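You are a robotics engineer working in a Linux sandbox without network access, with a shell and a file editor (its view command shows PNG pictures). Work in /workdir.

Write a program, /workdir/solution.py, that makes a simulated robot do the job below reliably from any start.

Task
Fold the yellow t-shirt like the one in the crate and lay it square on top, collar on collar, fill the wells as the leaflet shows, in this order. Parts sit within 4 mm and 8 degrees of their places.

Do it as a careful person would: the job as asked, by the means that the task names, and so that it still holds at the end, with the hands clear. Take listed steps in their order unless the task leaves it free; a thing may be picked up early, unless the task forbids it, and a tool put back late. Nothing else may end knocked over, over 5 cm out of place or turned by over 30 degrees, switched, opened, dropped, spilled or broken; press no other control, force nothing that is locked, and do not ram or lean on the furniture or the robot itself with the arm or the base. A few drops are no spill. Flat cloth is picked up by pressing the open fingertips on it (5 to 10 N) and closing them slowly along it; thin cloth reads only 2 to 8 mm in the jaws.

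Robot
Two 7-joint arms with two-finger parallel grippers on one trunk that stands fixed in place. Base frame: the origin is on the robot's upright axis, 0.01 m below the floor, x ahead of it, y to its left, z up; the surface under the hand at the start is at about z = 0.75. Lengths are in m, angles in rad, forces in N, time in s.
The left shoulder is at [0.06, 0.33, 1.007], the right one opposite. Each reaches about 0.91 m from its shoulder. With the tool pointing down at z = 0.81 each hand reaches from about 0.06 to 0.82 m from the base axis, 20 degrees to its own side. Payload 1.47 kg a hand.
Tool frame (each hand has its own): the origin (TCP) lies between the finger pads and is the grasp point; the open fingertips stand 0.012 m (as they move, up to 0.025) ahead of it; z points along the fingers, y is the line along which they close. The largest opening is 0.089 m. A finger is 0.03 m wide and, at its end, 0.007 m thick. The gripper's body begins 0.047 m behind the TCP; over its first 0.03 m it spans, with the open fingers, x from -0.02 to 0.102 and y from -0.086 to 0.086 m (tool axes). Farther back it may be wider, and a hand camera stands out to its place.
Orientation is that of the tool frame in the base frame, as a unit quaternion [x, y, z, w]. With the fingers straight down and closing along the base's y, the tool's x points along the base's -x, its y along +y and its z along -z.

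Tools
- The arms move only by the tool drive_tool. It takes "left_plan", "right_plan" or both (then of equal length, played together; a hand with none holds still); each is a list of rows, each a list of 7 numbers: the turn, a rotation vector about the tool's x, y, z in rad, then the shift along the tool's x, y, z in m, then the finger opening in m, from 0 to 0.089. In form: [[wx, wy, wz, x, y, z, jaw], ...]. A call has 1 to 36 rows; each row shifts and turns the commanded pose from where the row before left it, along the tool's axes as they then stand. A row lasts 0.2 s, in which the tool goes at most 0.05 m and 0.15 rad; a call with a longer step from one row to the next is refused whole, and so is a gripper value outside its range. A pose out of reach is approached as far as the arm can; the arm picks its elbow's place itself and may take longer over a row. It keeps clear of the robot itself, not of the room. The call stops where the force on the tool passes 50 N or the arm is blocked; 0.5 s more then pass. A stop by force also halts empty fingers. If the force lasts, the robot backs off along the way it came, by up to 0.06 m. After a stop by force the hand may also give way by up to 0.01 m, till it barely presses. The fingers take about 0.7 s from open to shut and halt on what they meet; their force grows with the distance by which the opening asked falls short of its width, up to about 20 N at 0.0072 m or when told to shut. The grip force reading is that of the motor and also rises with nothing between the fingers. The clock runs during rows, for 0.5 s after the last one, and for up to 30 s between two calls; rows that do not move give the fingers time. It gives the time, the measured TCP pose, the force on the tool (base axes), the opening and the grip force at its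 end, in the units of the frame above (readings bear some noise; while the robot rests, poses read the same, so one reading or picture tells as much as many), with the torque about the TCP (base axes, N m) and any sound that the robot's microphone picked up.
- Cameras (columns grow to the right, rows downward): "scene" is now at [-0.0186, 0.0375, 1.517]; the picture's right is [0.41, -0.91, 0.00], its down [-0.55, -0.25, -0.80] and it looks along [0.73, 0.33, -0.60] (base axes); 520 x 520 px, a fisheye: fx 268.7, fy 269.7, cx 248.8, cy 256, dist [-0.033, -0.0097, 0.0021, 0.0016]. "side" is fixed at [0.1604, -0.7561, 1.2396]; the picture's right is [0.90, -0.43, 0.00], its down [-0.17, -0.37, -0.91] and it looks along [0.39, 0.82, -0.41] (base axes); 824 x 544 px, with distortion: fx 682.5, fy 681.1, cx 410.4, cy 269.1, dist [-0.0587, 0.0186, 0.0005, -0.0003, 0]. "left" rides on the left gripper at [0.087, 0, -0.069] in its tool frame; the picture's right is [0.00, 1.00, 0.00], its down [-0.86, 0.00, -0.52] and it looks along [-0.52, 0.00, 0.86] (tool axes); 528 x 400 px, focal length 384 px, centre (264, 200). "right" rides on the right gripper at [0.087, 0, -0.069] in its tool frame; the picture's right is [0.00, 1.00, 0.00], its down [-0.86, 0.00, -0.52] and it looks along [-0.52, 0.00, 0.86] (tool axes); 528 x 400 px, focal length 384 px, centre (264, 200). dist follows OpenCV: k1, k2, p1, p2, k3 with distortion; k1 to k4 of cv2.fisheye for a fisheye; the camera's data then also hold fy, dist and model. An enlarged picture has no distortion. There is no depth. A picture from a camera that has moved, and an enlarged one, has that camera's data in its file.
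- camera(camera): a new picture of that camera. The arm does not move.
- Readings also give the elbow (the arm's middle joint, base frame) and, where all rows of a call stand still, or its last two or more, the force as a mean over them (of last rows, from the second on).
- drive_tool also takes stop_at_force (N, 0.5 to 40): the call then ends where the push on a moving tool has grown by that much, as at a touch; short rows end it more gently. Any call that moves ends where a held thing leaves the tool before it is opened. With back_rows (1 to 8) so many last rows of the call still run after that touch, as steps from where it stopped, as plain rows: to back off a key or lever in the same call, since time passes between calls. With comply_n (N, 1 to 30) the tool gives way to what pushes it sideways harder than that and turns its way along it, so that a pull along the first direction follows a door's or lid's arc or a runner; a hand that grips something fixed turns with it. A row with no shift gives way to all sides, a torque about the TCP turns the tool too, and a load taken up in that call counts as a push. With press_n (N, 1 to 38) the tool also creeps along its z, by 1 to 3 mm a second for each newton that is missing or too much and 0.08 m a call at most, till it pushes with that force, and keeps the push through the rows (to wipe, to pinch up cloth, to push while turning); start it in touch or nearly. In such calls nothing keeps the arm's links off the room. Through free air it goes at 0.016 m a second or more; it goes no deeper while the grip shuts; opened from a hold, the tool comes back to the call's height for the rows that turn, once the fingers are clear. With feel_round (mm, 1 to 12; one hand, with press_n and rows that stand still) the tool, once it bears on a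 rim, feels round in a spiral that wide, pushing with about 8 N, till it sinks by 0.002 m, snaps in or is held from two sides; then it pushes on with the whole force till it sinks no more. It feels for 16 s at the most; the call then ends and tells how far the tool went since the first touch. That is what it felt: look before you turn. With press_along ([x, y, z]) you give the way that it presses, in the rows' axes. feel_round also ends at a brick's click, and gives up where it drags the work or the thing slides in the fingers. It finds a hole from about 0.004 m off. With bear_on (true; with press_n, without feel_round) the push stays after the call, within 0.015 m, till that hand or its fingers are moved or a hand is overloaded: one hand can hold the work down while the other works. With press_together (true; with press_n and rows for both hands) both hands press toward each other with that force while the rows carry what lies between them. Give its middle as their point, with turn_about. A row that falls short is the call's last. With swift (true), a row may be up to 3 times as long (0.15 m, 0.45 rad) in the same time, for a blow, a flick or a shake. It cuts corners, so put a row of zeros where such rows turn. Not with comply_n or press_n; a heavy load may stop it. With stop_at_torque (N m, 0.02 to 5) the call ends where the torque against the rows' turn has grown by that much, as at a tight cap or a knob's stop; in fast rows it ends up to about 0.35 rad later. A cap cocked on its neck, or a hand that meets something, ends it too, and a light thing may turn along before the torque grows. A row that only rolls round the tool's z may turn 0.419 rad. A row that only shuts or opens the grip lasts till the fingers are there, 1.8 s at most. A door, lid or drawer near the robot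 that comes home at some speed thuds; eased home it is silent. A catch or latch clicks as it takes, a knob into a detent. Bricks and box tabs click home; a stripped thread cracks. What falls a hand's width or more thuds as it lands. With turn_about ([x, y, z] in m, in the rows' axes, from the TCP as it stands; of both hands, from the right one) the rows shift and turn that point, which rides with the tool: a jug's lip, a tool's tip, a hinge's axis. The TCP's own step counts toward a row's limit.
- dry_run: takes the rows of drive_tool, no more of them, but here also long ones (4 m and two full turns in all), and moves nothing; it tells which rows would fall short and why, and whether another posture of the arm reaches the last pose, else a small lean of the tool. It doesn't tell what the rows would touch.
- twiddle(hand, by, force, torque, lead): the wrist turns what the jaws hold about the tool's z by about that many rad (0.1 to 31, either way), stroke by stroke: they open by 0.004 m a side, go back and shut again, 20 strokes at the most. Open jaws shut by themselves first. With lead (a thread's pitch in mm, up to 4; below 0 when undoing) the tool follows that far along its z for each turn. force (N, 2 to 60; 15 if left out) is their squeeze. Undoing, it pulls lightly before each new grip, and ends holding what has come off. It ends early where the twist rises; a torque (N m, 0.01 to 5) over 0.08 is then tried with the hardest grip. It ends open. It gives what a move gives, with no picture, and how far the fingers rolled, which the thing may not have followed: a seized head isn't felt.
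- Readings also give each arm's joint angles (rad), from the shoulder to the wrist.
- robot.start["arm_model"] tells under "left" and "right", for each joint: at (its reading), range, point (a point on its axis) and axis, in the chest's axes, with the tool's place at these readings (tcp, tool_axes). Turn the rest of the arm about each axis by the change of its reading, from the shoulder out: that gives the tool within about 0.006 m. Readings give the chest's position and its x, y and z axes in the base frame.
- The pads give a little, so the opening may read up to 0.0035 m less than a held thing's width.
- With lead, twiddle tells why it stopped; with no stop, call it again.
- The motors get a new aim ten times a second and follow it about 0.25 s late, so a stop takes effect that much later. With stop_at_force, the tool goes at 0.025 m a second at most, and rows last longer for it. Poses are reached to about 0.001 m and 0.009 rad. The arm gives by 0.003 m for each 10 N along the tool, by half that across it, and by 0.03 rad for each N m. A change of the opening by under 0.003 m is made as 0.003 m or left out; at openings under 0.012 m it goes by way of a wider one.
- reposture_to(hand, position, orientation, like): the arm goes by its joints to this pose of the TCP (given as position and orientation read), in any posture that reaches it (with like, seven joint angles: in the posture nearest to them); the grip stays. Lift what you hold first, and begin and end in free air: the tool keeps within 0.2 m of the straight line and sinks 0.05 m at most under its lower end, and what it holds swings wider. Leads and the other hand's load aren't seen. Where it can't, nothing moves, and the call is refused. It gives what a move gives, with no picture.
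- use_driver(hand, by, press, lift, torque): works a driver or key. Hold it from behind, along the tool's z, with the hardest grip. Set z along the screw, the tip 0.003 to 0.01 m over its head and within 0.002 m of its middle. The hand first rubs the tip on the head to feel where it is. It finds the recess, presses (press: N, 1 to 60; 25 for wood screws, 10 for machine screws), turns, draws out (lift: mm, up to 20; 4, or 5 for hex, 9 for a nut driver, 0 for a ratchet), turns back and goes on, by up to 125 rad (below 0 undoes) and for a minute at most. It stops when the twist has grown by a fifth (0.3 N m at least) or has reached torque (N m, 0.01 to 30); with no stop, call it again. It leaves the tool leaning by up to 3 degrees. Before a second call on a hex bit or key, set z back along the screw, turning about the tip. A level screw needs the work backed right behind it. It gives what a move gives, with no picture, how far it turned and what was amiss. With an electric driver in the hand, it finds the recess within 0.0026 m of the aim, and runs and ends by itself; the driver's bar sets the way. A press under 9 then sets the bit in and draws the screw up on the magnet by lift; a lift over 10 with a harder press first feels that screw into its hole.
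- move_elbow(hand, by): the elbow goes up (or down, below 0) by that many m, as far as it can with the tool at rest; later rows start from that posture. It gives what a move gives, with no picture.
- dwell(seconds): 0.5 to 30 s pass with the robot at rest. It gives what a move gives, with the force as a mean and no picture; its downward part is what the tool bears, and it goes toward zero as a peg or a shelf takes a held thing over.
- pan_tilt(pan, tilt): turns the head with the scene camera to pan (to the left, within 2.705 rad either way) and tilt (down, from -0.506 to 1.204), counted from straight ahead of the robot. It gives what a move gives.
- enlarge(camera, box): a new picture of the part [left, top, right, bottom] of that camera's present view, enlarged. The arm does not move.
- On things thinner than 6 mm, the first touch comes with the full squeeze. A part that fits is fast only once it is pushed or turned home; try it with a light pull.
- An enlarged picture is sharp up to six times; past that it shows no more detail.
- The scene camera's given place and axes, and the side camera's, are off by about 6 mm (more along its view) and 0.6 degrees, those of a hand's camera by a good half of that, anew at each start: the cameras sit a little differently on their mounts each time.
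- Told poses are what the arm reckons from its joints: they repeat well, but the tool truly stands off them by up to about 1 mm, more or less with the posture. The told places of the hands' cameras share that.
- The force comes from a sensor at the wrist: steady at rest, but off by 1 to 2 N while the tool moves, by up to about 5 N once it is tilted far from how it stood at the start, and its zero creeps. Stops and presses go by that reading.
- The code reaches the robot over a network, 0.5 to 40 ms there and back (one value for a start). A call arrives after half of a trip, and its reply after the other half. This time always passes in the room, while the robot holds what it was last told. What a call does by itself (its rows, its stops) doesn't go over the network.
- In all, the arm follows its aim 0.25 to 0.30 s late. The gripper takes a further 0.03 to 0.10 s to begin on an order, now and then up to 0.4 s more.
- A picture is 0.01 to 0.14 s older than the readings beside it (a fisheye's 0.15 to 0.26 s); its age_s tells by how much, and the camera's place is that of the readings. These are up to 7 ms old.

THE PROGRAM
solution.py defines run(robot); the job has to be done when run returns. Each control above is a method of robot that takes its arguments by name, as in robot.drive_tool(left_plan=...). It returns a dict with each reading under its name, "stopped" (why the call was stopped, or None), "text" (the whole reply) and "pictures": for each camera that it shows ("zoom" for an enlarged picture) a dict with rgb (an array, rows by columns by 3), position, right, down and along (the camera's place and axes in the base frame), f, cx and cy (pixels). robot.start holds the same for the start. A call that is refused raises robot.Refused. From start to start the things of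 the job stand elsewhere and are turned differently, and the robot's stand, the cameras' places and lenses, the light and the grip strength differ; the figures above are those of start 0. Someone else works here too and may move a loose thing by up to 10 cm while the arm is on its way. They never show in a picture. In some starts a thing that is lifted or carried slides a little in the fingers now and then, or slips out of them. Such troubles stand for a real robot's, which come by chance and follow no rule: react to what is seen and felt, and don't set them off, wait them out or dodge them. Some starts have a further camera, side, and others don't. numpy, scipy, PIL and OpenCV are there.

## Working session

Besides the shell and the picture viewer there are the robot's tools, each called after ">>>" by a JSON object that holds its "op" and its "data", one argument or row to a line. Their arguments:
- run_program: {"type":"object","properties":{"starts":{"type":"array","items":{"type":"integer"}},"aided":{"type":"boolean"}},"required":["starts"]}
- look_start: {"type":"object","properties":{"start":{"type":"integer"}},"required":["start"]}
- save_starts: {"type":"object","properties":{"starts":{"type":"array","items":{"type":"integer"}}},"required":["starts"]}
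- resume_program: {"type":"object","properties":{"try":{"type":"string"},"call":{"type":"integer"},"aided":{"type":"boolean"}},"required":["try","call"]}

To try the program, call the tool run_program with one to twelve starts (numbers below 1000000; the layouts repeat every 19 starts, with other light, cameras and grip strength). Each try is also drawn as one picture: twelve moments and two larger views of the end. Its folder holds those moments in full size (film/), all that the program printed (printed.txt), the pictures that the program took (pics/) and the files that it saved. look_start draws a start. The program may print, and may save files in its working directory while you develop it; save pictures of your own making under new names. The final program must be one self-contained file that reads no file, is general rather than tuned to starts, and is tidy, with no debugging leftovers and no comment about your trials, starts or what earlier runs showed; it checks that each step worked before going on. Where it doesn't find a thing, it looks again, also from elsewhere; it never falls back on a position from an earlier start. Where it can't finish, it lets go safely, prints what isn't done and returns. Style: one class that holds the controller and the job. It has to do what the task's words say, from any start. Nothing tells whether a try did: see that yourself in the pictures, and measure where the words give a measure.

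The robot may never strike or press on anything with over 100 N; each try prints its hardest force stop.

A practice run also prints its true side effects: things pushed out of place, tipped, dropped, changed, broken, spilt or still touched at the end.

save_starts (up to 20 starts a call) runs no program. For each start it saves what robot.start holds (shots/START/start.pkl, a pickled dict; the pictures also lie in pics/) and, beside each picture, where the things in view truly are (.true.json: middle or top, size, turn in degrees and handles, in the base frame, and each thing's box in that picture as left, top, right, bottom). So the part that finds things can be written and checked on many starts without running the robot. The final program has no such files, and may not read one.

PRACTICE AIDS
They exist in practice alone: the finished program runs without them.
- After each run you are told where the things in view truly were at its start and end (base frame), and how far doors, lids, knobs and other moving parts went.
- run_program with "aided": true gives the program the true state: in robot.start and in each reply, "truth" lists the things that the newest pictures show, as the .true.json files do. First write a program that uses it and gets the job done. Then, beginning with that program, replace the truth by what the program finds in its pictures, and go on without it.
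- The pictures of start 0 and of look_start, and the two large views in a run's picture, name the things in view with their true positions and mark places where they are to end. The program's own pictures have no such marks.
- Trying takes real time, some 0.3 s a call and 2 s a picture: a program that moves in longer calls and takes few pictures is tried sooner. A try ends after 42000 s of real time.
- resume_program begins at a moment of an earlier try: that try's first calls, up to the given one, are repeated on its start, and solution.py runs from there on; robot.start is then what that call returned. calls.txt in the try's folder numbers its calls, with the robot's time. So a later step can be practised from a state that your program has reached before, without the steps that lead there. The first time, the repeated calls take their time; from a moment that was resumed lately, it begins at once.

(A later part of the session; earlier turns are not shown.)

```bash
cd /workdir && cat src/40_clothsee.py src/20_see.py; cat dev/hooks.py dev/d3.py dev/tail.py; cat dev/sum.sh
```

```text
    # ------------------------------------------------------------------ seeing the shirt

    def cloth_in(self, shots):
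        """Mask of the largest piece of shirt that the pictures show on the bench, or None."""
        votes, count, places = 0.0, 0.0, at(self.bench, 0.005)
        for shot in shots:
            tint = colours(cv2.GaussianBlur(shot['rgb'], (0, 0), 0.8))
            seen = self.sample(shot, self.unhidden(shot), places) > 0.99
            votes = votes + seen * self.sample(shot, tint['yellow'].astype(np.float32), places)
            count = count + seen
        mask = (votes > 0.6 * count) & (self.bench[..., 0] > 0) & (beyond(self.crate, CRATE[2:], self.bench) > 0.012)
        pieces = blobs(cv2.morphologyEx(mask.astype(np.uint8), cv2.MORPH_OPEN, disc(1)))
        return binary_fill_holes(pieces[0]) if pieces and pieces[0].sum() * CELL ** 2 > 0.012 else None

    def observe(self, middle, distance=0.6):
        """Map the shirt on the bench from two sides. Gives the points that it covers."""
        aims = [np.add(middle, [0, side * 0.2 * distance]) for side in (1, -1)]
        self.shots = [self.look('left', aim, distance, -self.bearing('left', aim)) for aim in aims]
        self.cloth = self.cloth_in(self.shots)
        if self.cloth is None:
            raise RuntimeError('the shirt is nowhere in sight')
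        return self.bench[self.cloth]

    def print_shows(self, point):
        """Whether the head sees the shirt's print near a point."""
        point = self.axes.apply(point) + self.origin
        way = point - [0, 0, 1.52]
        self.robot.pan_tilt(pan=heading(way), tilt=float(np.arctan2(-way[2], norm(way[:2]))))
        shot = self.robot.enlarge(camera='scene', box=[205, 205, 305, 305])['pictures']['zoom']
        v = np.array([shot['right'], shot['down'], shot['along']]) @ (point - shot['position'])
        tint = colours(cv2.GaussianBlur(shot['rgb'], (0, 0), 1.5))
        near = norm((np.argwhere(tint['red'] | tint['green'])[:, ::-1] - [shot['cx'], shot['cy']]) * v[2] / shot['f'] - v[:2]) < 0.07
        self.note('print', near.sum() * (v[2] / shot['f']) ** 2 * 1e4)
        return near.sum() * (v[2] / shot['f']) ** 2 > 0.0001

    def tints(self, places, plain):
        """Where among places the last pictures show the shirt's yellow and its print's red, going by a plain part of it."""
        images = [np.log(cv2.GaussianBlur(self.sample(shot, shot['rgb'], places), (0, 0), 1) + 4.0) for shot in self.shots]
        seen = [cv2.erode(self.sample(shot, self.unhidden(shot), places), disc(3)) > 0.99 for shot in self.shots]
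        images = np.array(images) - np.median(np.array(images)[plain & np.array(seen)], 0)
        return ((images @ [-1.5, 2.5, -1] > -0.25) & seen).any(0), ((images @ [1, -1.2, 0.2] > 0.24) & seen).any(0)

    def face_up(self):
        """Whether the last pictures show the print on the shirt."""
        inner = cv2.erode(self.cloth.astype(np.uint8), disc(10)) > 0
        return self.tints(at(self.bench, 0.005), inner)[1][inner].sum() > BERRIES

    def find_packet(self):
        """Frame and size of the folded shirt."""
        self.folded = False
        cloth = self.observe((0.16, self.fold_line), 0.45)
        frame, size = self.box(cloth)
        self.note('PACKET', frame, size, len(cloth) * CELL ** 2 / np.prod(size))
        if abs(size - PILE[2:]).max() > 0.04 or len(cloth) * CELL ** 2 < 0.82 * np.prod(size):
            raise RuntimeError('the halves do not lie on each other')
        self.folded = True
        return frame, size

    def lies_square(self):
        """Whether the cloth in the crate keeps to the edges of the pile, with the print on its middle line."""
        pile, z, XY = self.pile(), PILE_TOP + 0.014, grid([-0.22, -0.22], [0.22, 0.22], CELL)
        self.shots = [self.look(self.nearer(pile), pile[:2], 0.45, turn, 0.0, z) for turn in (0.6, -0.6)]
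        yellow, red = self.tints(at(outward(pile, XY), z), norm(XY) < 0.09)
        cloth = XY[blobs(cv2.morphologyEx(yellow.astype(np.uint8), cv2.MORPH_OPEN, disc(2)))[0]]
        berries = XY[red & (norm(XY) < 0.08)]
        over = np.array([cloth.max(0), -cloth.min(0)]) - np.divide(PILE[2:], 2) - 2 * CELL
        self.note('OVER', over.ravel(), len(berries) * CELL ** 2, np.median(berries, 0))
        return abs(np.append(over, over.sum(0))).max() < 0.025 and len(berries) > BERRIES and abs(np.median(berries[:, 1])) < 0.035

    def find_hem(self, limit):
        """The frame of the strip's hem, as the hands see it beyond a depth while they hold the shoulders over it."""
        self.shots = [self.picture(h) for h in HANDS]
        mask = 0
        for shot in self.shots:
            yellow = colours(cv2.GaussianBlur(shot['rgb'], (0, 0), 1.5))['yellow'].astype(np.uint8)
            fingers = (np.array([[-0.1, 0.08], [0.1, 1.0]]) * shot['f'] + shot['centre']).astype(int)
            mask = mask | self.sample(shot, cv2.rectangle(yellow, *fingers.tolist(), 0, -1), at(self.bench, 0.012))
        mask &= (self.bench[..., 0] > limit) & (beyond(self.crate, CRATE[2:], self.bench) > 0.012)
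        pieces = [piece for piece in blobs(cv2.morphologyEx(mask, cv2.MORPH_OPEN, disc(4))) if piece.sum() * CELL ** 2 > 0.0005]
        if not pieces:
            raise RuntimeError('the hem does not show')
        cloth = self.bench[np.any(pieces, 0)]
        ys = cloth[:, 1].mean() + np.linspace(-0.05, 0.05, 11)
        slope = np.polyfit(ys, [np.max(cloth[:, 0] * (abs(cloth[:, 1] - y) < 0.005)) for y in ys], 1)[0]
        frame = at(cloth.mean(0), np.clip(-0.7 * slope, -0.25, 0.25))
        x, y = inward(frame, cloth).T
        end = np.percentile(x, 98)
        return at(outward(frame, [end, np.percentile(y[x > end - 0.05], [1, 99]).mean()]), frame[2])

    def outside(self, points):
        """How far points lie outside the shirt as it was last mapped; below 0 inside it."""
        out, inside = (cv2.distanceTransform(m.astype(np.uint8), cv2.DIST_L2, 5) for m in (~self.cloth, self.cloth))
        index = ((points - self.bench[0, 0]) / CELL).astype(np.float32)
        return CELL * cv2.remap(out - inside, index[None, :, ::-1], None, cv2.INTER_LINEAR, borderMode=cv2.BORDER_REPLICATE)[0]

    def fit_shirt(self):
        """The frame of the spread shirt, and how far its body and its top are from lying flat."""
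        half = np.concatenate([np.linspace(a, b, int(norm(b - a) / 0.01), endpoint=False) for a, b in zip(SHIRT, SHIRT[1:])])
        edge = np.concatenate([half, half * [1, -1]])
        body = edge[:, 0] > -0.24
        cloth = self.bench[self.cloth]
        hem = np.percentile(cloth[:, 0], 99)
        start = np.array([hem, cloth[cloth[:, 0] > hem - 0.2, 1].mean(), 0.0])
        frame = least_squares(lambda x: self.outside(outward(start + x - 1, edge[body])), np.ones(3),
                              loss='soft_l1', f_scale=0.003, diff_step=0.003).x - 1 + start
        off = abs(self.outside(outward(frame, edge)))
        return frame, np.percentile(off[body], 95), np.percentile(off[~body], 90)

    @staticmethod
    def corner(cloth, tip):
        """Where and with what heading of the tool to pinch a corner of the cloth."""
        out = unit(tip - cloth[norm(cloth - tip) < 0.05].mean(0))
        return tip - 0.008 * out, wrap(heading(out) + np.pi / 2, np.pi)

    def tip_of(self, cloth, side):
        return self.corner(cloth, cloth[np.argmax(side * cloth[:, 1])])

    @staticmethod
    def loose_end(cloth):
        """Where and how to pinch the end that sticks farthest out of a heap."""
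        out = cloth - cloth.mean(0)
        tip = cloth[np.argmax(norm(out) + 0.3 * out[:, 1])]
        lobe = norm(cloth - tip) < 0.06
        way = ray(heading(out[lobe & (norm(out) > norm(out[lobe]).max() - 0.024)].mean(0)) - 0.06)
        return cloth.mean(0) + way * ((out[lobe] @ way).max() - 0.013), wrap(heading(way) + np.pi / 2, np.pi)

    def fan_tips(self, cloth):
        """Where and how to pinch the apex of the fanned shirt and the end of its nearest long lobe."""
        apex = cloth[cloth[:, 1].argmax()]
        away, angle = norm(cloth - apex), np.arctan2(cloth[:, 0] - apex[0], apex[1] - cloth[:, 1])
        angles = np.arange(-1.2, 1.2, 0.01)
        reach = np.array([away[abs(angle - a) < 0.01].max(initial=0) for a in angles])
        long = np.minimum(np.where(reach == maximum_filter1d(reach, 9), 0.45, 0.495), away.max() - 0.035)
        cuff = cloth[np.argmax(away * (angle < angles[np.argmax(reach > long)] + 0.07))]
        return dict(left=self.corner(cloth, apex), right=self.corner(cloth, cuff))

    @staticmethod
    def box(cloth):
        """Frame and size of the smallest rectangle round the cloth that lies roughly along the bench's axes."""
        boxes = []
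        for turn in np.arange(-0.5, 0.5, 0.01):
            low, high = np.percentile(inward(np.array([0, 0, turn]), cloth), [0.5, 99.5], axis=0)
            boxes.append((np.prod(high - low), turn, outward(np.array([0, 0, turn]), (low + high) / 2), high - low))
        _, turn, middle, size = min(boxes)
        return at(middle, turn), size

    # ------------------------------------------------------------------ finding the bench, the crate and the parts

    def find_crate(self, shots, guess, span, turn, cell):
        levels = {RIM: outline(CRATE, CRATE_INSIDE), STRIP: outline(*(part.well for part in PARTS.values()))}
        return next(self.matches(shots, levels, guess, span, np.arange(-turn, turn + 1e-6, 8 * cell), cell))

    def search(self):
        """Look round with both hands until the crate shows. Gives its rough frame."""
        for h, bearings in (('right', (0.3, -0.3)), ('left', (-0.4, 0.1)), ('right', (0.8, -0.9)), ('left', (0.7, -0.9))):
            for bearing in bearings:
                middle = self.shoulder(h)[:2] + 0.64 * ray(bearing)
                frame, score = self.find_crate([self.look(h, middle, 0.64, slant=0.3)], at(middle, 0.0), 0.35, 1.1, 0.003)
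                if 0.17 < score < 0.4:
                    frame, score = self.find_crate([self.look(h, frame[:2], 0.6, slant=0.2)], frame, 0.1, 0.3, 0.003)
                if score > 0.3:
                    return frame
            self.park(h)
        raise RuntimeError('the crate is nowhere in sight')

    def find_front_edge(self, shots):
        """A frame on the bench's front edge, with x across it."""
        along = np.arange(-0.45, 0.45, 0.003)
        line = np.stack([0 * along, along], -1), 0 * along
        return next(self.matches(shots, {0.0: line}, np.zeros(3), (0.07, 0.002), np.arange(-0.1, 0.1, 0.004), 0.002))

    def rebase(self, frame, z=0.0):
        self.origin = self.origin + self.axes.apply(at(frame[:2], z))
        self.axes = self.axes * Rotation.from_euler('z', frame[2])

    def survey(self):
        """Find the crate, calibrate both hand cameras and set the bench frame."""
        self.park(*HANDS)
        crate = self.search()
        self.rebase(at(outward(crate, [-0.28, CRATE[3] / 2]), crate[2]))
        self.park(*HANDS)
        shots, heights = [], []
        for h in HANDS:
            aim = np.array([0.16, np.clip(self.shoulder(h)[1], -0.27, 0.3)])
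            views = [self.look(h, aim + offset, *view) for offset, *view in (
                ((0, 0), 0.58, 0, 0), ((0, 0.13), 0.45, 1.4, 0.1), ((0, 0), 0.3, 1.4, 0),
                ((0.1, 0), 0.45, 0, 0.45), ((0, 0), 0.3, -1.4, 0), ((0, -0.13), 0.45, -1.4, 0.1))]
            heights.append(self.calibrate(h, views, aim))
            shots += views
            self.park(h)
        self.rebase(np.zeros(3), np.mean(heights))
        edge, score = self.find_front_edge(shots)
        if score < 0.25:
            raise RuntimeError("the bench's edge does not show")
        self.rebase(edge)
        self.crate = np.array([0.28, -CRATE[3] / 2, 0.0])
        self.locate_crate()

    def locate_crate(self):
        h = self.nearer(self.crate)
        for turn, span in ((0.0, 0.12), (0.7, 0.3), (-0.7, 0.3)):
            shot = self.look(h, self.crate[:2] - [0.03, 0], 0.55, turn)
            frame, score = self.find_crate([shot], self.crate, span, 0.5, 0.003)
            if score > 0.25:
                self.crate = self.find_crate([shot], frame, 0.012, 0.024, 0.001)[0]
                return
        raise RuntimeError('the crate is no longer in sight')

    def take_stock(self, mishaps=()):
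        """See which parts sit in their wells, find the others, and stand up again any that has fallen."""
        self.done = [name for name in self.done if name not in PARTS or self.sits(name)]
        self.parts = {name: self.well(name) for name in PARTS if name in self.done}
        barred, self.ruled_out = [(self.crate, CRATE[2:])] + [(frame, (0.03,)) for frame in self.ruled_out], []
        for x, ys in ((0.1, (-0.45, -0.25, -0.05, 0.15)), (0.32, (-0.52, -0.36, -0.2, -0.04)), (0.2, (0.15, 0.35, 0.55)),
                      (0.04, (-0.55, -0.35, -0.15, 0.05))):
            if len(self.parts) < len(PARTS):
                shots = [self.look(self.nearer((x, y)), (x, y), 0.45, slant=0.4) for y in ys]
                for name in set(PARTS) - set(self.parts):
                    frame = self.find_standing(name, shots, [x + 0.06, np.mean(ys)], (0.2, np.ptp(ys) / 2 + 0.15))
                    if frame is not None and all(beyond(*place, frame[:2]) > 0 for place in barred):
                        self.parts[name] = frame
        for name in PARTS:
            if name not in self.parts:
                self.recover(name, *self.find_fallen(name, mishaps))

    def find_fallen(self, name, mishaps):
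        """Look for a part's colours, first where things went wrong, and then closely at what shows them.
        Gives the part's middle and its turn."""
        fits, enough = [(0.0,)], 0.08 if len(PARTS[name].size) == 1 else 0.2
        for xy in [*mishaps, (0.2, -0.36), (0.2, -0.1), (0.2, 0.2), (0.2, 0.5)]:
            for place in islice(self.sightings(name, self.look_around(at(xy, RIM), 0.45)), 4):
                views = self.look_around(place, 0.31)
                fits.append(self.fit_part(name, views, self.fit_part(name, views, place)[1]))
                self.note('FALLEN', name, place, *fits[-1][:2], fits[-1][2].apply(UP))
                if fits[-1][0] > enough + 0.1:
                    break
            score, *pose = max(fits, key=lambda fit: fit[0])
            if score > enough:
                return pose
        raise RuntimeError('the %s is nowhere in sight' % name)

import os, pickle, time, traceback, sys
START = int(os.getcwd().split('start')[-1].split('_')[0]) if 'start' in os.getcwd() else -1
class Dev(Packer):
    V = {}; count = 0; t0 = time.time()
    def snap(self, name):
        r = self.robot.camera(camera='scene'); self.count += 1
        cv2.imwrite('c%02d_%s.png' % (self.count, name), r['pictures']['scene']['rgb'][..., ::-1])
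        self.tell(name, r)
        if name == 'mid': self.dump(name)
    def tell(self, name, r):
        for t in r.get('truth') or []:
            if t['name'] == 'yellow t-shirt':
                self.keys = self.local(t['own_corners'] + [t['neck']])
                self.note('TRUE', name, '%.0fmin' % ((time.time() - self.t0) / 60), np.round(1000 * self.keys).astype(int).tolist(), t['lies_open'], 'top', t['top_z'] - self.origin[2])
                if name == 'end': self.note('BOXTRUE', np.round(1000 * inward(self.pile(), self.local(t['corners'] + [t['neck']])[:, :2])).astype(int).tolist())
    def dump(self, name):
        pickle.dump({k: v for k, v in self.__dict__.items() if k not in ('robot', 'bench', 'last')}, open('o%02d_%s.pkl' % (self.count, name), 'wb'))
    def restore(self, f):
        self.__dict__.update(pickle.load(open('/workdir/runs/' + f, 'rb')))
        self.model = self.model or pickle.load(open('/workdir/shots/0/start.pkl', 'rb'))['arm_model']
    def end(self, name='end'):
        self.count += 1; self.tell(name, self.robot.camera(camera=self.shots[0]['hand'])); self.dump(name)
    def observe(self, *a, **k):
        P = super().observe(*a, **k); self.end('obs')
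        return P
    def trouble(self):
        print('   AT', [(f.name, f.lineno) for f in traceback.extract_tb(sys.exc_info()[2])]); self.snap('trouble')
        for t in self.robot.camera(camera='right').get('truth', []) + self.robot.camera(camera='left').get('truth', []):
            if t['name'] in self.parts and norm(self.local(t['centre'])[:2] - self.parts[t['name']][:2]) > 0.004: self.note('MOVED', t['name'], self.local(t['centre']), self.parts[t['name']], t['tilt'])
    def work(self):
        try: super().work()
        except Exception: print('   AT', [(f.name, f.lineno) for f in traceback.extract_tb(sys.exc_info()[2])]); self.snap('trouble'); raise

def run(robot):
    b = Dev(robot); k = START % 4
    b.V = [dict(stroke=0.2, toss=[(0, 0), (0, -0.11), (-0.005, -0.21)]), dict(stroke=0.24, toss=[(0, 0), (0, -0.06), (-0.005, -0.2)]),
           dict(stroke=0.145, toss=[(0, 0), (0, -0.05), (-0.005, -0.19)]), dict(stroke=0.24, toss=[(0, 0), (0, -0.14), (-0.005, -0.22)])][k]
    b.V.update(rounds=3, tries=1); b.note(b.V)
    b.run()
_run = run
def run(robot):
    import sys, traceback
    out = sys.stdout
    sys.stdout = open('log.txt', 'w')
    try:
        _run(robot)
    except Exception:
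        traceback.print_exc(file=sys.stdout); print(repr(sys.exc_info()[1]), file=out)
    finally:
        sys.stdout.close(); sys.stdout = out
cd /workdir; for d in runs/$1_start*; do echo "== ${d#*start} L$((${d#*start}%19)) $(grep -c FIT $d/log.txt)"; grep -E "${2:-Trying|Stopped|  AT|STRIP|OVER|BOXTRUE|ROUND|MOVED|RECOVER|Not packed|Error}" $d/log.txt | cut -c1-190 | uniq; done
```

```bash
cd /workdir && for r in 038 043; do for d in runs/${r}_start*; do echo "== ${d#runs/} L$((${d#*start}%19))"; grep -E "^\[0\] \{|PLAN|STRIP|HEM|PACKET|OVER|BOXTRUE" $d/log.txt | cut -c1-170 | uniq | head -8; done; done; cat dev/cm.py
```

```text
== 038_start1161 L2
[0] {'cuff': (-0.303, -0.03), 'hem': 0.042, 'edge': 0.105, 'rounds': 4, 'tries': 2}
[83] PLAN 0.0 0 0.0 0.3132 0.2332 0.0714
[375] STRIP 0.4626 0.1963
[415] HEM [0.2818 0.2152 0.0484] -0.14
[434] PACKET [0.1965 0.2058 0.16  ] [0.2158 0.2086] 0.9371
[454] PACKET [0.1962 0.2061 0.16  ] [0.2161 0.2087] 0.9374
[487] OVER [-0.006  -0.0015 -0.      0.0005] 0.0003 [-0.038  0.02 ]
[487] BOXTRUE [[98, -93], [84, 109], [-108, 109], [-115, -92], [99, 20]]
== 038_start1190 L12
[0] {'cuff': (-0.305, -0.022), 'hem': 0.05, 'edge': 0.108, 'rounds': 4, 'tries': 2}
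[87] PLAN 0.0 0 0.0 0.3063 0.2063 0.03
[399] STRIP 0.4645 0.2062
[440] HEM [0.2686 0.2528 0.1095] -0.14
[462] PACKET [0.1913 0.2323 0.09  ] [0.2428 0.2164] 0.905
[481] PACKET [0.1919 0.2341 0.11  ] [0.2429 0.2167] 0.9056
[511] OVER [-0.006   0.0045  0.022   0.0085] 0.0008 [-0.038  0.012]
[511] BOXTRUE [[91, 102], [-136, 111], [-142, -99], [83, -104], [93, 6]]
== 038_start1200 L3
[0] {'cuff': (-0.305, -0.022), 'hem': 0.05, 'edge': 0.108, 'rounds': 4, 'tries': 2}
[80] PLAN 0.0 0 0.1 0.3087 0.2687 0.142
[425] STRIP 0.4681 0.2058
[443] HEM [0.2829 0.2643 0.0216] -0.14
[463] PACKET [0.1978 0.2653 0.07  ] [0.2381 0.2286] 0.8999
[509] PACKET [0.1981 0.2651 0.07  ] [0.2384 0.2292] 0.9006
[542] OVER [-0.014   0.0105  0.01    0.0125] 0.0003 [-0.042  0.018]
[542] BOXTRUE [[88, -101], [85, 108], [-128, 109], [-123, -111], [96, 11]]
== 038_start1206 L9
[0] {'cuff': (-0.305, -0.022), 'hem': 0.05, 'edge': 0.108, 'rounds': 4, 'tries': 2}
[82] PLAN -0.08 0 -0.08 0.2245 0.1845 -0.012
[455] STRIP 0.4633 0.2079
[472] HEM [0.2893 0.208  0.0751] -0.14
[491] PACKET [0.1939 0.1924 0.07  ] [0.2253 0.2261] 0.9418
[510] PACKET [0.1941 0.1928 0.08  ] [0.2254 0.2266] 0.9401
[546] OVER [-0.004   0.0025  0.004   0.0185] 0.0005 [-0.044  0.014]
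[546] BOXTRUE [[122, 99], [-111, 114], [-125, -97], [94, -121], [92, -7]]
== 038_start1210 L13
[0] {'cuff': (-0.305, -0.022), 'hem': 0.05, 'edge': 0.108, 'rounds': 4, 'tries': 2}
[76] PLAN 0.0 0 0.0 0.3127 0.3127 0.0
[407] STRIP 0.4616 0.1934
[426] HEM [0.2837 0.3053 0.0115] -0.14
[446] PACKET [0.192  0.3039 0.03  ] [0.2245 0.2043] 0.9443
[459] PACKET [0.192  0.3041 0.03  ] [0.2244 0.2046] 0.9463
[497] OVER [-0.004   0.0025  0.004  -0.0015] 0.0006 [-0.05   0.006]
[497] BOXTRUE [[109, -89], [106, 107], [-118, 99], [-110, -97], [88, 0]]
== 038_start1223 L7
[0] {'cuff': (-0.303, -0.03), 'hem': 0.042, 'edge': 0.105, 'rounds': 4, 'tries': 2}
[80] PLAN 0.0 0 0.0 0.3076 0.3076 0.0
[394] STRIP 0.4626 0.1977
[411] HEM [0.2859 0.3202 0.0344] -0.14
[429] PACKET [0.1973 0.3168 0.1   ] [0.2289 0.2145] 0.9033
[445] PACKET [0.195  0.3192 0.15  ] [0.228  0.2169] 0.9011
[476] OVER [-0.004   0.0025 -0.      0.0045] 0.0007 [-0.026  0.018]
[476] BOXTRUE [[120, 104], [-110, 114], [-120, -84], [97, -118], [104, 12]]
== 038_start1251 L16
[0] {'cuff': (-0.303, -0.03), 'hem': 0.042, 'edge': 0.105, 'rounds': 4, 'tries': 2}
[83] PLAN 0.0 0 0.08 0.308 0.308 0.124
[389] STRIP 0.458 0.214
[407] HEM [0.2792 0.3004 0.0344] -0.14
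[428] PACKET [0.2002 0.2951 0.04  ] [0.2375 0.2223] 0.8723
[477] PACKET [0.2003 0.2964 0.06  ] [0.238  0.2213] 0.874
[509] OVER [-0.014   0.0105  0.014   0.0085] 0.0008 [-0.036  0.024]
[509] BOXTRUE [[75, -97], [93, 113], [-122, 116], [-118, -118], [97, 24]]
== 038_start1252 L17
[0] {'cuff': (-0.305, -0.022), 'hem': 0.05, 'edge': 0.108, 'rounds': 4, 'tries': 2}
[72] PLAN -0.2 -0.08 -0.2 0.1081 -0.0319 6.2922
== 038_start1253 L18
[0] {'cuff': (-0.303, -0.03), 'hem': 0.042, 'edge': 0.105, 'rounds': 4, 'tries': 2}
[77] PLAN 0.0 -0.08 0.0 0.3067 0.2667 0.372
[427] STRIP 0.4625 0.2036
[444] HEM [0.2787 0.277  0.0547] -0.14
[465] PACKET [0.1907 0.2795 0.24  ] [0.2396 0.2093] 0.8529
[516] PACKET [0.1905 0.2795 0.24  ] [0.2396 0.2093] 0.8531
[553] OVER [-0.016   0.0085  0.024   0.0025] 0.0005 [-0.057  0.016]
[553] BOXTRUE [[72, -105], [82, 100], [-137, 108], [-142, -110], [80, 5]]
== 038_start1297 L5
[0] {'cuff': (-0.303, -0.03), 'hem': 0.042, 'edge': 0.105, 'rounds': 4, 'tries': 2}
[84] PLAN 0.0 0 0.02 0.3318 0.3318 0.106
[558] STRIP 0.46 0.19
[574] HEM [ 0.2865  0.3134 -0.0445] -0.14
[592] PACKET [0.195 0.321 0.   ] [0.234 0.198] 0.9485
[636] PACKET [0.196 0.321 0.   ] [0.232 0.198] 0.9543
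[673] OVER [-0.014  -0.0095  0.026   0.0185] 0.0006 [-0.054  0.002]
[673] BOXTRUE [[104, 64], [-128, 99], [-146, -96], [63, -129], [82, -7]]
== 038_start1303 L11
[0] {'cuff': (-0.303, -0.03), 'hem': 0.042, 'edge': 0.105, 'rounds': 4, 'tries': 2}
[74] PLAN 0.0 0 0.0 0.298 0.298 0.0
[396] STRIP 0.4506 0.1933
[413] HEM [0.275  0.3239 0.1082] -0.14
[435] PACKET [0.1936 0.3116 0.14  ] [0.231  0.2094] 0.9074
[457] PACKET [0.1941 0.3113 0.13  ] [0.2317 0.2092] 0.9077
[493] OVER [-0.014   0.0005  0.018   0.0105] 0.0005 [-0.053  0.016]
[493] BOXTRUE [[76, -100], [76, 108], [-126, 103], [-145, -91], [83, 15]]
== 038_start1340 L10
[0] {'cuff': (-0.305, -0.022), 'hem': 0.05, 'edge': 0.108, 'rounds': 4, 'tries': 2}
[81] PLAN 0.0 0 0.0 0.3151 0.3151 0.0
[440] STRIP 0.4538 0.1908
[458] HEM [0.2799 0.3067 0.0178] -0.14
[479] PACKET [0.2081 0.2921 0.09  ] [0.2441 0.2164] 0.9123
[496] PACKET [0.2082 0.2916 0.08  ] [0.2449 0.2162] 0.912
[527] OVER [0.     0.0085 0.014  0.0065] 0.0009 [-0.042  0.02 ]
[527] BOXTRUE [[75, -98], [82, 114], [-132, 118], [-136, -94], [90, 29]]
== 043_start42 L4
[0] {'stroke': 0.145, 'toss': [(0, 0), (0, -0.05), (-0.005, -0.19)], 'rounds': 3, 'tries': 1}
[86] PLAN -0.25 -0.2 -0.25 0.066 -0.074 2.0671
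== 043_start5003 L6
[0] {'stroke': 0.24, 'toss': [(0, 0), (0, -0.14), (-0.005, -0.22)], 'rounds': 3, 'tries': 1}
[80] PLAN 0.0 -0.08 0.26 0.3841 0.4241 0.5708
[399] STRIP 0.452 0.2022
[416] HEM [ 0.2795  0.4179 -0.1336] -0.14 0.0
[438] PACKET [ 0.1961  0.4324 -0.26  ] [0.2239 0.2092] 0.9712
[561] PACKET [ 0.1961  0.4328 -0.25  ] [0.2242 0.2095] 0.9702
[599] OVER [ 0.022   0.0025 -0.006   0.0145] 0.0015 [-0.036  0.004]
[599] BOXTRUE [[147, 99], [-106, 98], [-111, -100], [85, -118], [90, 11]]
== 043_start5052 L17
[0] {'stroke': 0.2, 'toss': [(0, 0), (0, -0.11), (-0.005, -0.21)], 'rounds': 3, 'tries': 1}
[73] PLAN -0.25 -0.2 -0.25 0.0599 -0.0801 4.4789
== 043_start5061 L7
[0] {'stroke': 0.24, 'toss': [(0, 0), (0, -0.06), (-0.005, -0.2)], 'rounds': 3, 'tries': 1}
[72] PLAN -0.18 -0.16 -0.18 0.1213 0.0613 0.484
== 043_start5066 L12
[0] {'stroke': 0.145, 'toss': [(0, 0), (0, -0.05), (-0.005, -0.19)], 'rounds': 3, 'tries': 1}
[73] PLAN 0.0 0.0 0.0 0.3094 0.2094 0.03
[361] STRIP 0.4394 0.2022
[413] HEM [0.258 0.203 0.   ] -0.14 0.0
[433] PACKET [0.1783 0.2054 0.09  ] [0.2113 0.2256] 0.8985
[453] PACKET [0.1783 0.2056 0.09  ] [0.211  0.2258] 0.8984
[486] OVER [ 0.028   0.0145 -0.01    0.0125] 0.0015 [-0.002  0.012]
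[486] BOXTRUE [[125, -100], [114, 121], [-108, 99], [-111, -108], [131, 8]]
== 043_start5073 L0
[0] {'stroke': 0.24, 'toss': [(0, 0), (0, -0.06), (-0.005, -0.2)], 'rounds': 3, 'tries': 1}
[83] PLAN 0.0 0.0 0.0 0.3067 0.1867 0.036
[362] STRIP 0.4671 0.2041
[412] HEM [0.3044 0.1876 0.0395] -0.1204 0.0
[429] PACKET [0.2162 0.1799 0.13  ] [0.2215 0.22  ] 0.9302
[445] PACKET [0.2164 0.1794 0.13  ] [0.2216 0.2206] 0.9284
[478] OVER [ 0.008   0.0025 -0.004   0.0225] 0.0016 [-0.022 -0.008]
[478] BOXTRUE [[131, 108], [-93, 108], [-116, -100], [104, -116], [106, -24]]
== 043_start5074 L1
[0] {'stroke': 0.145, 'toss': [(0, 0), (0, -0.05), (-0.005, -0.19)], 'rounds': 3, 'tries': 1}
[79] PLAN -0.25 0.0 -0.25 0.0657 -0.0343 -0.045
== 043_start5075 L2
[0] {'stroke': 0.24, 'toss': [(0, 0), (0, -0.14), (-0.005, -0.22)], 'rounds': 3, 'tries': 1}
[82] PLAN 0.0 0.0 0.02 0.3137 0.2337 0.13
[446] STRIP 0.466 0.1958
== 043_start61 L4
[0] {'stroke': 0.24, 'toss': [(0, 0), (0, -0.06), (-0.005, -0.2)], 'rounds': 3, 'tries': 1}
[91] PLAN -0.25 -0.2 -0.25 0.0644 -0.0756 2.07
[696] STRIP 0.4486 0.1902
[746] HEM [ 0.2327 -0.0902 -0.0789] -0.14 0.0514
[770] PACKET [ 0.1747 -0.0758  0.16  ] [0.2218 0.2057] 0.9531
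[837] PACKET [ 0.1746 -0.0757  0.17  ] [0.2225 0.205 ] 0.9522
[868] OVER [ 0.02    0.0085 -0.008   0.0105] 0.0015 [-0.044  0.032]
[868] BOXTRUE [[133, 72], [-106, 104], [-116, -75], [80, -109], [89, 34]]
== 043_start80 L4
[0] {'stroke': 0.2, 'toss': [(0, 0), (0, -0.11), (-0.005, -0.21)], 'rounds': 3, 'tries': 1}
[90] PLAN -0.25 -0.2 -0.25 0.0567 -0.0833 2.0615
== 043_start99 L4
[0] {'stroke': 0.24, 'toss': [(0, 0), (0, -0.14), (-0.005, -0.22)], 'rounds': 3, 'tries': 1}
[91] PLAN -0.25 -0.2 -0.25 0.061 -0.079 2.0618
import sys,glob;sys.path.insert(0,'/workdir/dev')
from off import *
def load(f):
    b=Packer(Fake);b.__dict__.update(pickle.load(open(f,'rb')));return b
def ortho(b,low=(-0.06,-0.3),high=(0.6,0.72),cell=0.002,z=0.004,keys=True,S=None):
    XY=grid(low,high,cell);tot=0;cnt=0
    for s in S or b.shots:
        w=b.sample(s,cv2.distanceTransform(np.pad(b.unhidden(s)[1:-1,1:-1],1).astype(np.uint8),cv2.DIST_L2,3),at(XY,z))**6
        tot=tot+w[...,None]*b.sample(s,s['rgb'],at(XY,z));cnt=cnt+w
    im=np.ascontiguousarray((tot/np.maximum(cnt,1e-9)[...,None]).astype(np.uint8))
    if keys and hasattr(b,'keys'):
        for k,c in zip(b.keys,[(255,0,0),(255,0,255),(0,0,255),(0,255,255),(255,255,255)]):
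            i=((k[:2]-low)/cell).astype(int);cv2.circle(im,(int(i[1]),int(i[0])),3,c,-1)
    return np.ascontiguousarray(im[::-1,::-1])
if __name__=='__main__':
    run,starts,pat,cols=sys.argv[1],sys.argv[2].split(','),sys.argv[3],int(sys.argv[4]);cell=float(sys.argv[5]) if len(sys.argv)>5 else 0.003
    box=[float(x) for x in sys.argv[6].split(',')] if len(sys.argv)>6 else (-0.06,-0.2,0.58,0.72)
    if starts==['all']: starts=[d.split('start')[-1] for d in sorted(glob.glob(f'/workdir/runs/{run}_start*'))]
    ims=[];lab=[]
    for s in starts:
      for p in pat.split(','):
        p,*ix=p.split(':')
        F=sorted(glob.glob(f'/workdir/runs/{run}_start{s}/[oc][0-9][0-9]_{p}.*'),key=lambda f:f.split('/')[-1][1:3])
        if ix: F=[F[int(i)] if -len(F)<=int(i)<len(F) else None for i in ix]
        for f in F:
            W,H=int((box[3]-box[1])/cell),int((box[2]-box[0])/cell)
            im=np.zeros((H,W,3),np.uint8) if f is None else ortho(load(f),box[:2],box[2:],cell,z=0.04 if 'end' in f else 0.004) if f.endswith('pkl') else cv2.imread(f)[120:440,30:490,::-1]
            ims.append(cv2.resize(im,(W,H)));lab.append(s+' '+(f.split('/')[-1][:-4] if f else ''))
    show(ims,cols,1,lab)
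```

```bash
cd /workdir && for s in 5003 5066 5073 5075; do ls runs/043_start$s | grep -E "^o[0-9]" | tr '\n' ' '; echo; done; python dev/cm.py 043 5003,5066,5073,5075 obs:4:5:6:7:8:9:10:11:12:13 10 0.0032 -0.04,-0.02,0.52,0.62
```

```text
o01_obs.pkl o02_obs.pkl o03_obs.pkl o04_obs.pkl o05_obs.pkl o06_obs.pkl o07_obs.pkl o08_obs.pkl o09_obs.pkl o10_obs.pkl o11_obs.pkl o12_obs.pkl o13_obs.pkl o14_end.pkl 
o01_obs.pkl o02_obs.pkl o03_obs.pkl o04_obs.pkl o05_obs.pkl o06_obs.pkl o07_obs.pkl o08_obs.pkl o09_obs.pkl o10_obs.pkl o11_obs.pkl o12_obs.pkl o13_obs.pkl o14_end.pkl 
o01_obs.pkl o02_obs.pkl o03_obs.pkl o04_obs.pkl o05_obs.pkl o06_obs.pkl o07_obs.pkl o08_obs.pkl o09_obs.pkl o10_obs.pkl o11_obs.pkl o12_obs.pkl o13_obs.pkl o14_end.pkl 
o01_obs.pkl o03_obs.pkl o04_obs.pkl o05_obs.pkl o06_obs.pkl o07_obs.pkl o08_obs.pkl o09_obs.pkl o10_obs.pkl o11_obs.pkl o12_obs.pkl o13_obs.pkl 
```

View /workdir/tmp/a.png

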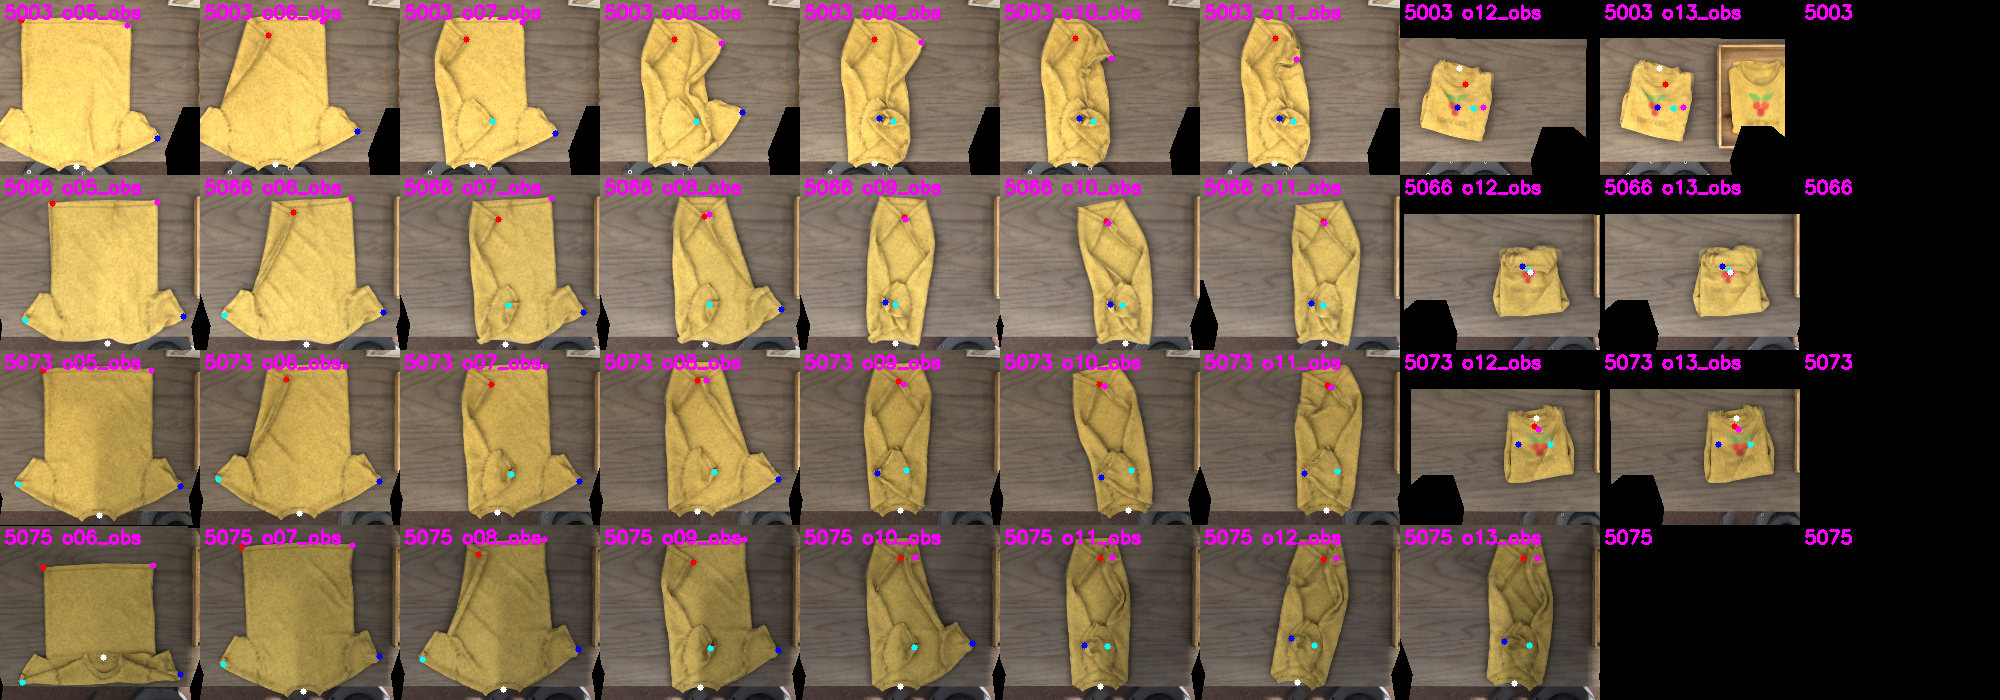

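```bash
cd /workdir && for r in 035 038 043; do for d in runs/${r}_start*; do echo -n "${d#runs/}: "; grep -E "FIT" $d/log.txt | awk '{printf "%s/%s  ", $(NF-1), $NF}'; echo; done; done; grep -A12 "HEM" runs/043_start5075/log.txt | cut -c1-260; grep -B6 "HEM" runs/043_start5075/log.txt | cut -c1-260
```

```text
035_start1034: 0.107/0.2463  0.107/0.2463  0.005/0.022  0.0054/0.0205  
035_start1036: 0.1047/0.2065  0.1047/0.2065  0.0056/0.028  0.0052/0.022  
035_start1037: 0.1091/0.2416  0.1091/0.2416  0.0106/0.0341  0.0153/0.022  0.0073/0.022  0.0064/0.0245  
035_start1066: 
035_start1071: 0.1047/0.2431  0.1047/0.2431  0.0064/0.0318  0.008/0.0246  
035_start1127: 0.0844/0.2248  0.0844/0.2248  0.0081/0.0244  0.0045/0.0206  
035_start1134: 0.1014/0.2414  0.1014/0.2414  0.0103/0.0221  0.0055/0.0207  
035_start1135: 0.0835/0.1773  0.0835/0.1773  0.0068/0.0275  0.0079/0.0213  
035_start1136: 0.0895/0.2431  0.0895/0.2431  0.0064/0.032  0.0054/0.0197  
035_start1140: 0.085/0.2372  0.085/0.2372  0.0059/0.0289  0.0068/0.0147  
035_start1141: 0.0891/0.2378  0.0891/0.2378  0.0074/0.0257  0.0056/0.0189  
035_start1149: 0.0884/0.2274  0.0884/0.2274  0.0073/0.0235  0.0064/0.0218  
038_start1161: 0.0831/0.2219  0.0831/0.2219  0.0073/0.024  0.0042/0.0179  0.0996/0.221  0.0996/0.221  0.0222/0.0422  0.0222/0.0422  0.022/0.0543  0.022/0.0543  0.022/0.0443  0.022/0.0443  
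038_start1190: 0.1157/0.1992  0.1157/0.1992  0.0106/0.0275  0.0098/0.0222  
038_start1200: 0.1045/0.2424  0.1045/0.2424  0.0077/0.028  0.0065/0.0232  0.1182/0.2255  0.1182/0.2255  
038_start1206: 0.088/0.2285  0.088/0.2285  0.0086/0.022  0.0055/0.0127  
038_start1210: 0.1082/0.2413  0.1082/0.2413  0.008/0.0293  0.0089/0.0148  
038_start1223: 0.1072/0.2553  0.1072/0.2553  0.0064/0.0257  0.0095/0.0232  
038_start1251: 0.105/0.242  0.105/0.242  0.0116/0.0297  0.0149/0.0261  
038_start1252: 0.1124/0.2349  0.1124/0.2349  
038_start1253: 0.0834/0.2343  0.0834/0.2343  0.0092/0.0226  0.0091/0.0239  
038_start1297: 0.108/0.1967  0.108/0.1967  0.041/0.0468  0.041/0.0468  0.0441/0.042  0.0441/0.042  0.0082/0.0289  0.0064/0.0241  0.0926/0.2123  0.0926/0.2123  
038_start1303: 0.1074/0.2412  0.1074/0.2412  0.0098/0.036  0.0074/0.0161  
038_start1340: 0.102/0.2117  0.102/0.2117  0.0072/0.0224  0.0073/0.026  
043_start42: 0.0847/0.2515  0.0847/0.2515  0.0999/0.032  0.0999/0.032  0.0645/0.0297  0.0645/0.0297  
043_start5003: 0.097/0.2139  0.097/0.2139  0.0079/0.028  0.0085/0.023  
043_start5052: 
043_start5061: 
043_start5066: 0.1065/0.188  0.1065/0.188  0.0078/0.022  0.0036/0.022  
043_start5073: 0.0852/0.2356  0.0852/0.2356  0.0065/0.0241  0.0061/0.0245  
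043_start5074: 0.0894/0.2377  0.0894/0.2377  0.0512/0.0593  0.0512/0.0593  0.0329/0.0552  0.0329/0.0552  
043_start5075: 0.0816/0.2213  0.0816/0.2213  0.0088/0.0332  0.007/0.0197  
043_start61: 0.0829/0.2513  0.0829/0.2513  0.013/0.0318  0.0082/0.0346  0.0063/0.0317  0.0056/0.0219  
043_start80: 0.12/0.2722  0.12/0.2722  0.0207/0.03  0.0207/0.03  0.0154/0.0285  0.0188/0.0382  
043_start99: 0.0815/0.2528  0.0815/0.2528  0.0115/0.0356  0.019/0.0376  
```

```bash
cd /workdir && python dev/cm.py 043 5066,5074 obs:0:1:2:3:4:5:6:7:8:9 5 0.0028 -0.06,-0.3,0.56,0.72; cut -c1-200 runs/043_start5074/log.txt | grep -vE "touch|lead" | tail -n 40
```

```text
[0] {'stroke': 0.145, 'toss': [(0, 0), (0, -0.05), (-0.005, -0.19)], 'rounds': 3, 'tries': 1}
[79] PLAN -0.25 0.0 -0.25 0.0657 -0.0343 -0.045
[88] TRUE obs 1min [[183, 365, 5], [201, 416, 1], [248, 366, 1], [208, 540, 7], [266, 442, 1]] 0.2 top 0.0804
[117] top coffee tin 0.85
[121] top coffee tin 0.629
[126] grip coffee tin right [ 0. -0. -1.] 0.052 16.7
[149] top soap carton 0.7882
[154] top soap carton 0.7488
[159] grip soap carton left [ 0. -0. -1.] 0.028 16.6
[182] top honey jar 0.782
[186] top honey jar 0.7992
[192] grip honey jar left [ 0.2855  0.0765 -0.9553] 0.0435 16.2
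[227] slid [ 0.2836 -0.1798 -0.0017] False [[-0.1, 2.1, -2.4], [0.5, 0.5, -0.2]]
[254] TRUE obs 4min [[183, 365, 5], [201, 416, 1], [248, 366, 1], [208, 540, 7], [266, 442, 1]] 0.2 top 0.0804
[254] FIT [ 0.3089  0.373  -0.3533] 0.0894 0.2377
[254] FIT [ 0.3089  0.373  -0.3533] 0.0894 0.2377
[254] REFUSED left it found no way there; nothing moved [-0.227, -0.305, -0.028, 1.794, 0.091, 1.122, -0.182] [-0.9306  1.1676  0.0278  0.4002  0.0721  1.4561 -0.7113]
[260] pinch {'left': ([0.207, 0.533], [0.12, 0.15], 0.002)}
[281] TRUE obs 6min [[313, 101, 3], [188, 34, 1], [269, -78, 3], [217, 428, 11], [156, 168, 2]] 0.37 top 0.0384
[292] pinch {'left': ([0.219, 0.436], [0.11, -0.0], 0.0032), 'right': ([0.201, -0.045], [0.21, 0.75], 0.0035)}
[299] span 0.4961
[299] print 0.0
[320] TRUE obs 11min [[196, 30, 1], [-16, -189, -30], [9, -171, 6], [32, 298, 18], [-9, 39, 18]] 0.34 top 0.0424
[320] FIT [0.1112 0.0138 0.1154] 0.0512 0.0593
[320] FIT [0.1112 0.0138 0.1154] 0.0512 0.0593
[328] pinch {'left': ([0.03, 0.3], [0.19, -0.0], 0.0035)}
[349] TRUE obs 14min [[206, 62, 7], [231, -19, 1], [258, -70, 4], [218, 441, 17], [147, 178, 1]] 0.36 top 0.0324
[361] pinch {'left': ([0.215, 0.436], [0.11, -0.0], 0.0032), 'right': ([0.161, -0.042], [-0.03, 0.9], 0.0035)}
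[368] span 0.5031
[368] print 0.0
[390] TRUE obs 19min [[196, 30, 1], [-8, -173, -6], [40, -169, 6], [33, 312, 13], [9, 56, 17]] 0.33 top 0.0414
[390] FIT [0.0972 0.1312 0.5903] 0.0329 0.0552
[390] FIT [0.0972 0.1312 0.5903] 0.0329 0.0552
[398] pinch {'left': ([0.024, 0.304], [0.2, -0.0], 0.0025)}
[421] TRUE obs 22min [[147, 60, 11], [285, -101, 2], [207, -13, 10], [203, 413, 30], [239, 255, 1]] 0.38 top 0.0334
   AT [('work', 1606), ('work', 1562), ('persist', 1490), ('pack_shirt', 1533), ('unfold', 1309), ('spread', 1217), ('pinch', 1163), ('level_way', 1148)]
[421] TRUE trouble 22min [[147, 60, 11], [285, -101, 2], [207, -13, 10], [203, 413, 30], [239, 255, 1]] 0.38 top 0.0334
Stopped: the shirt is out of reach
Not packed: shirt, coffee tin, honey jar, nut tin, soap carton
```

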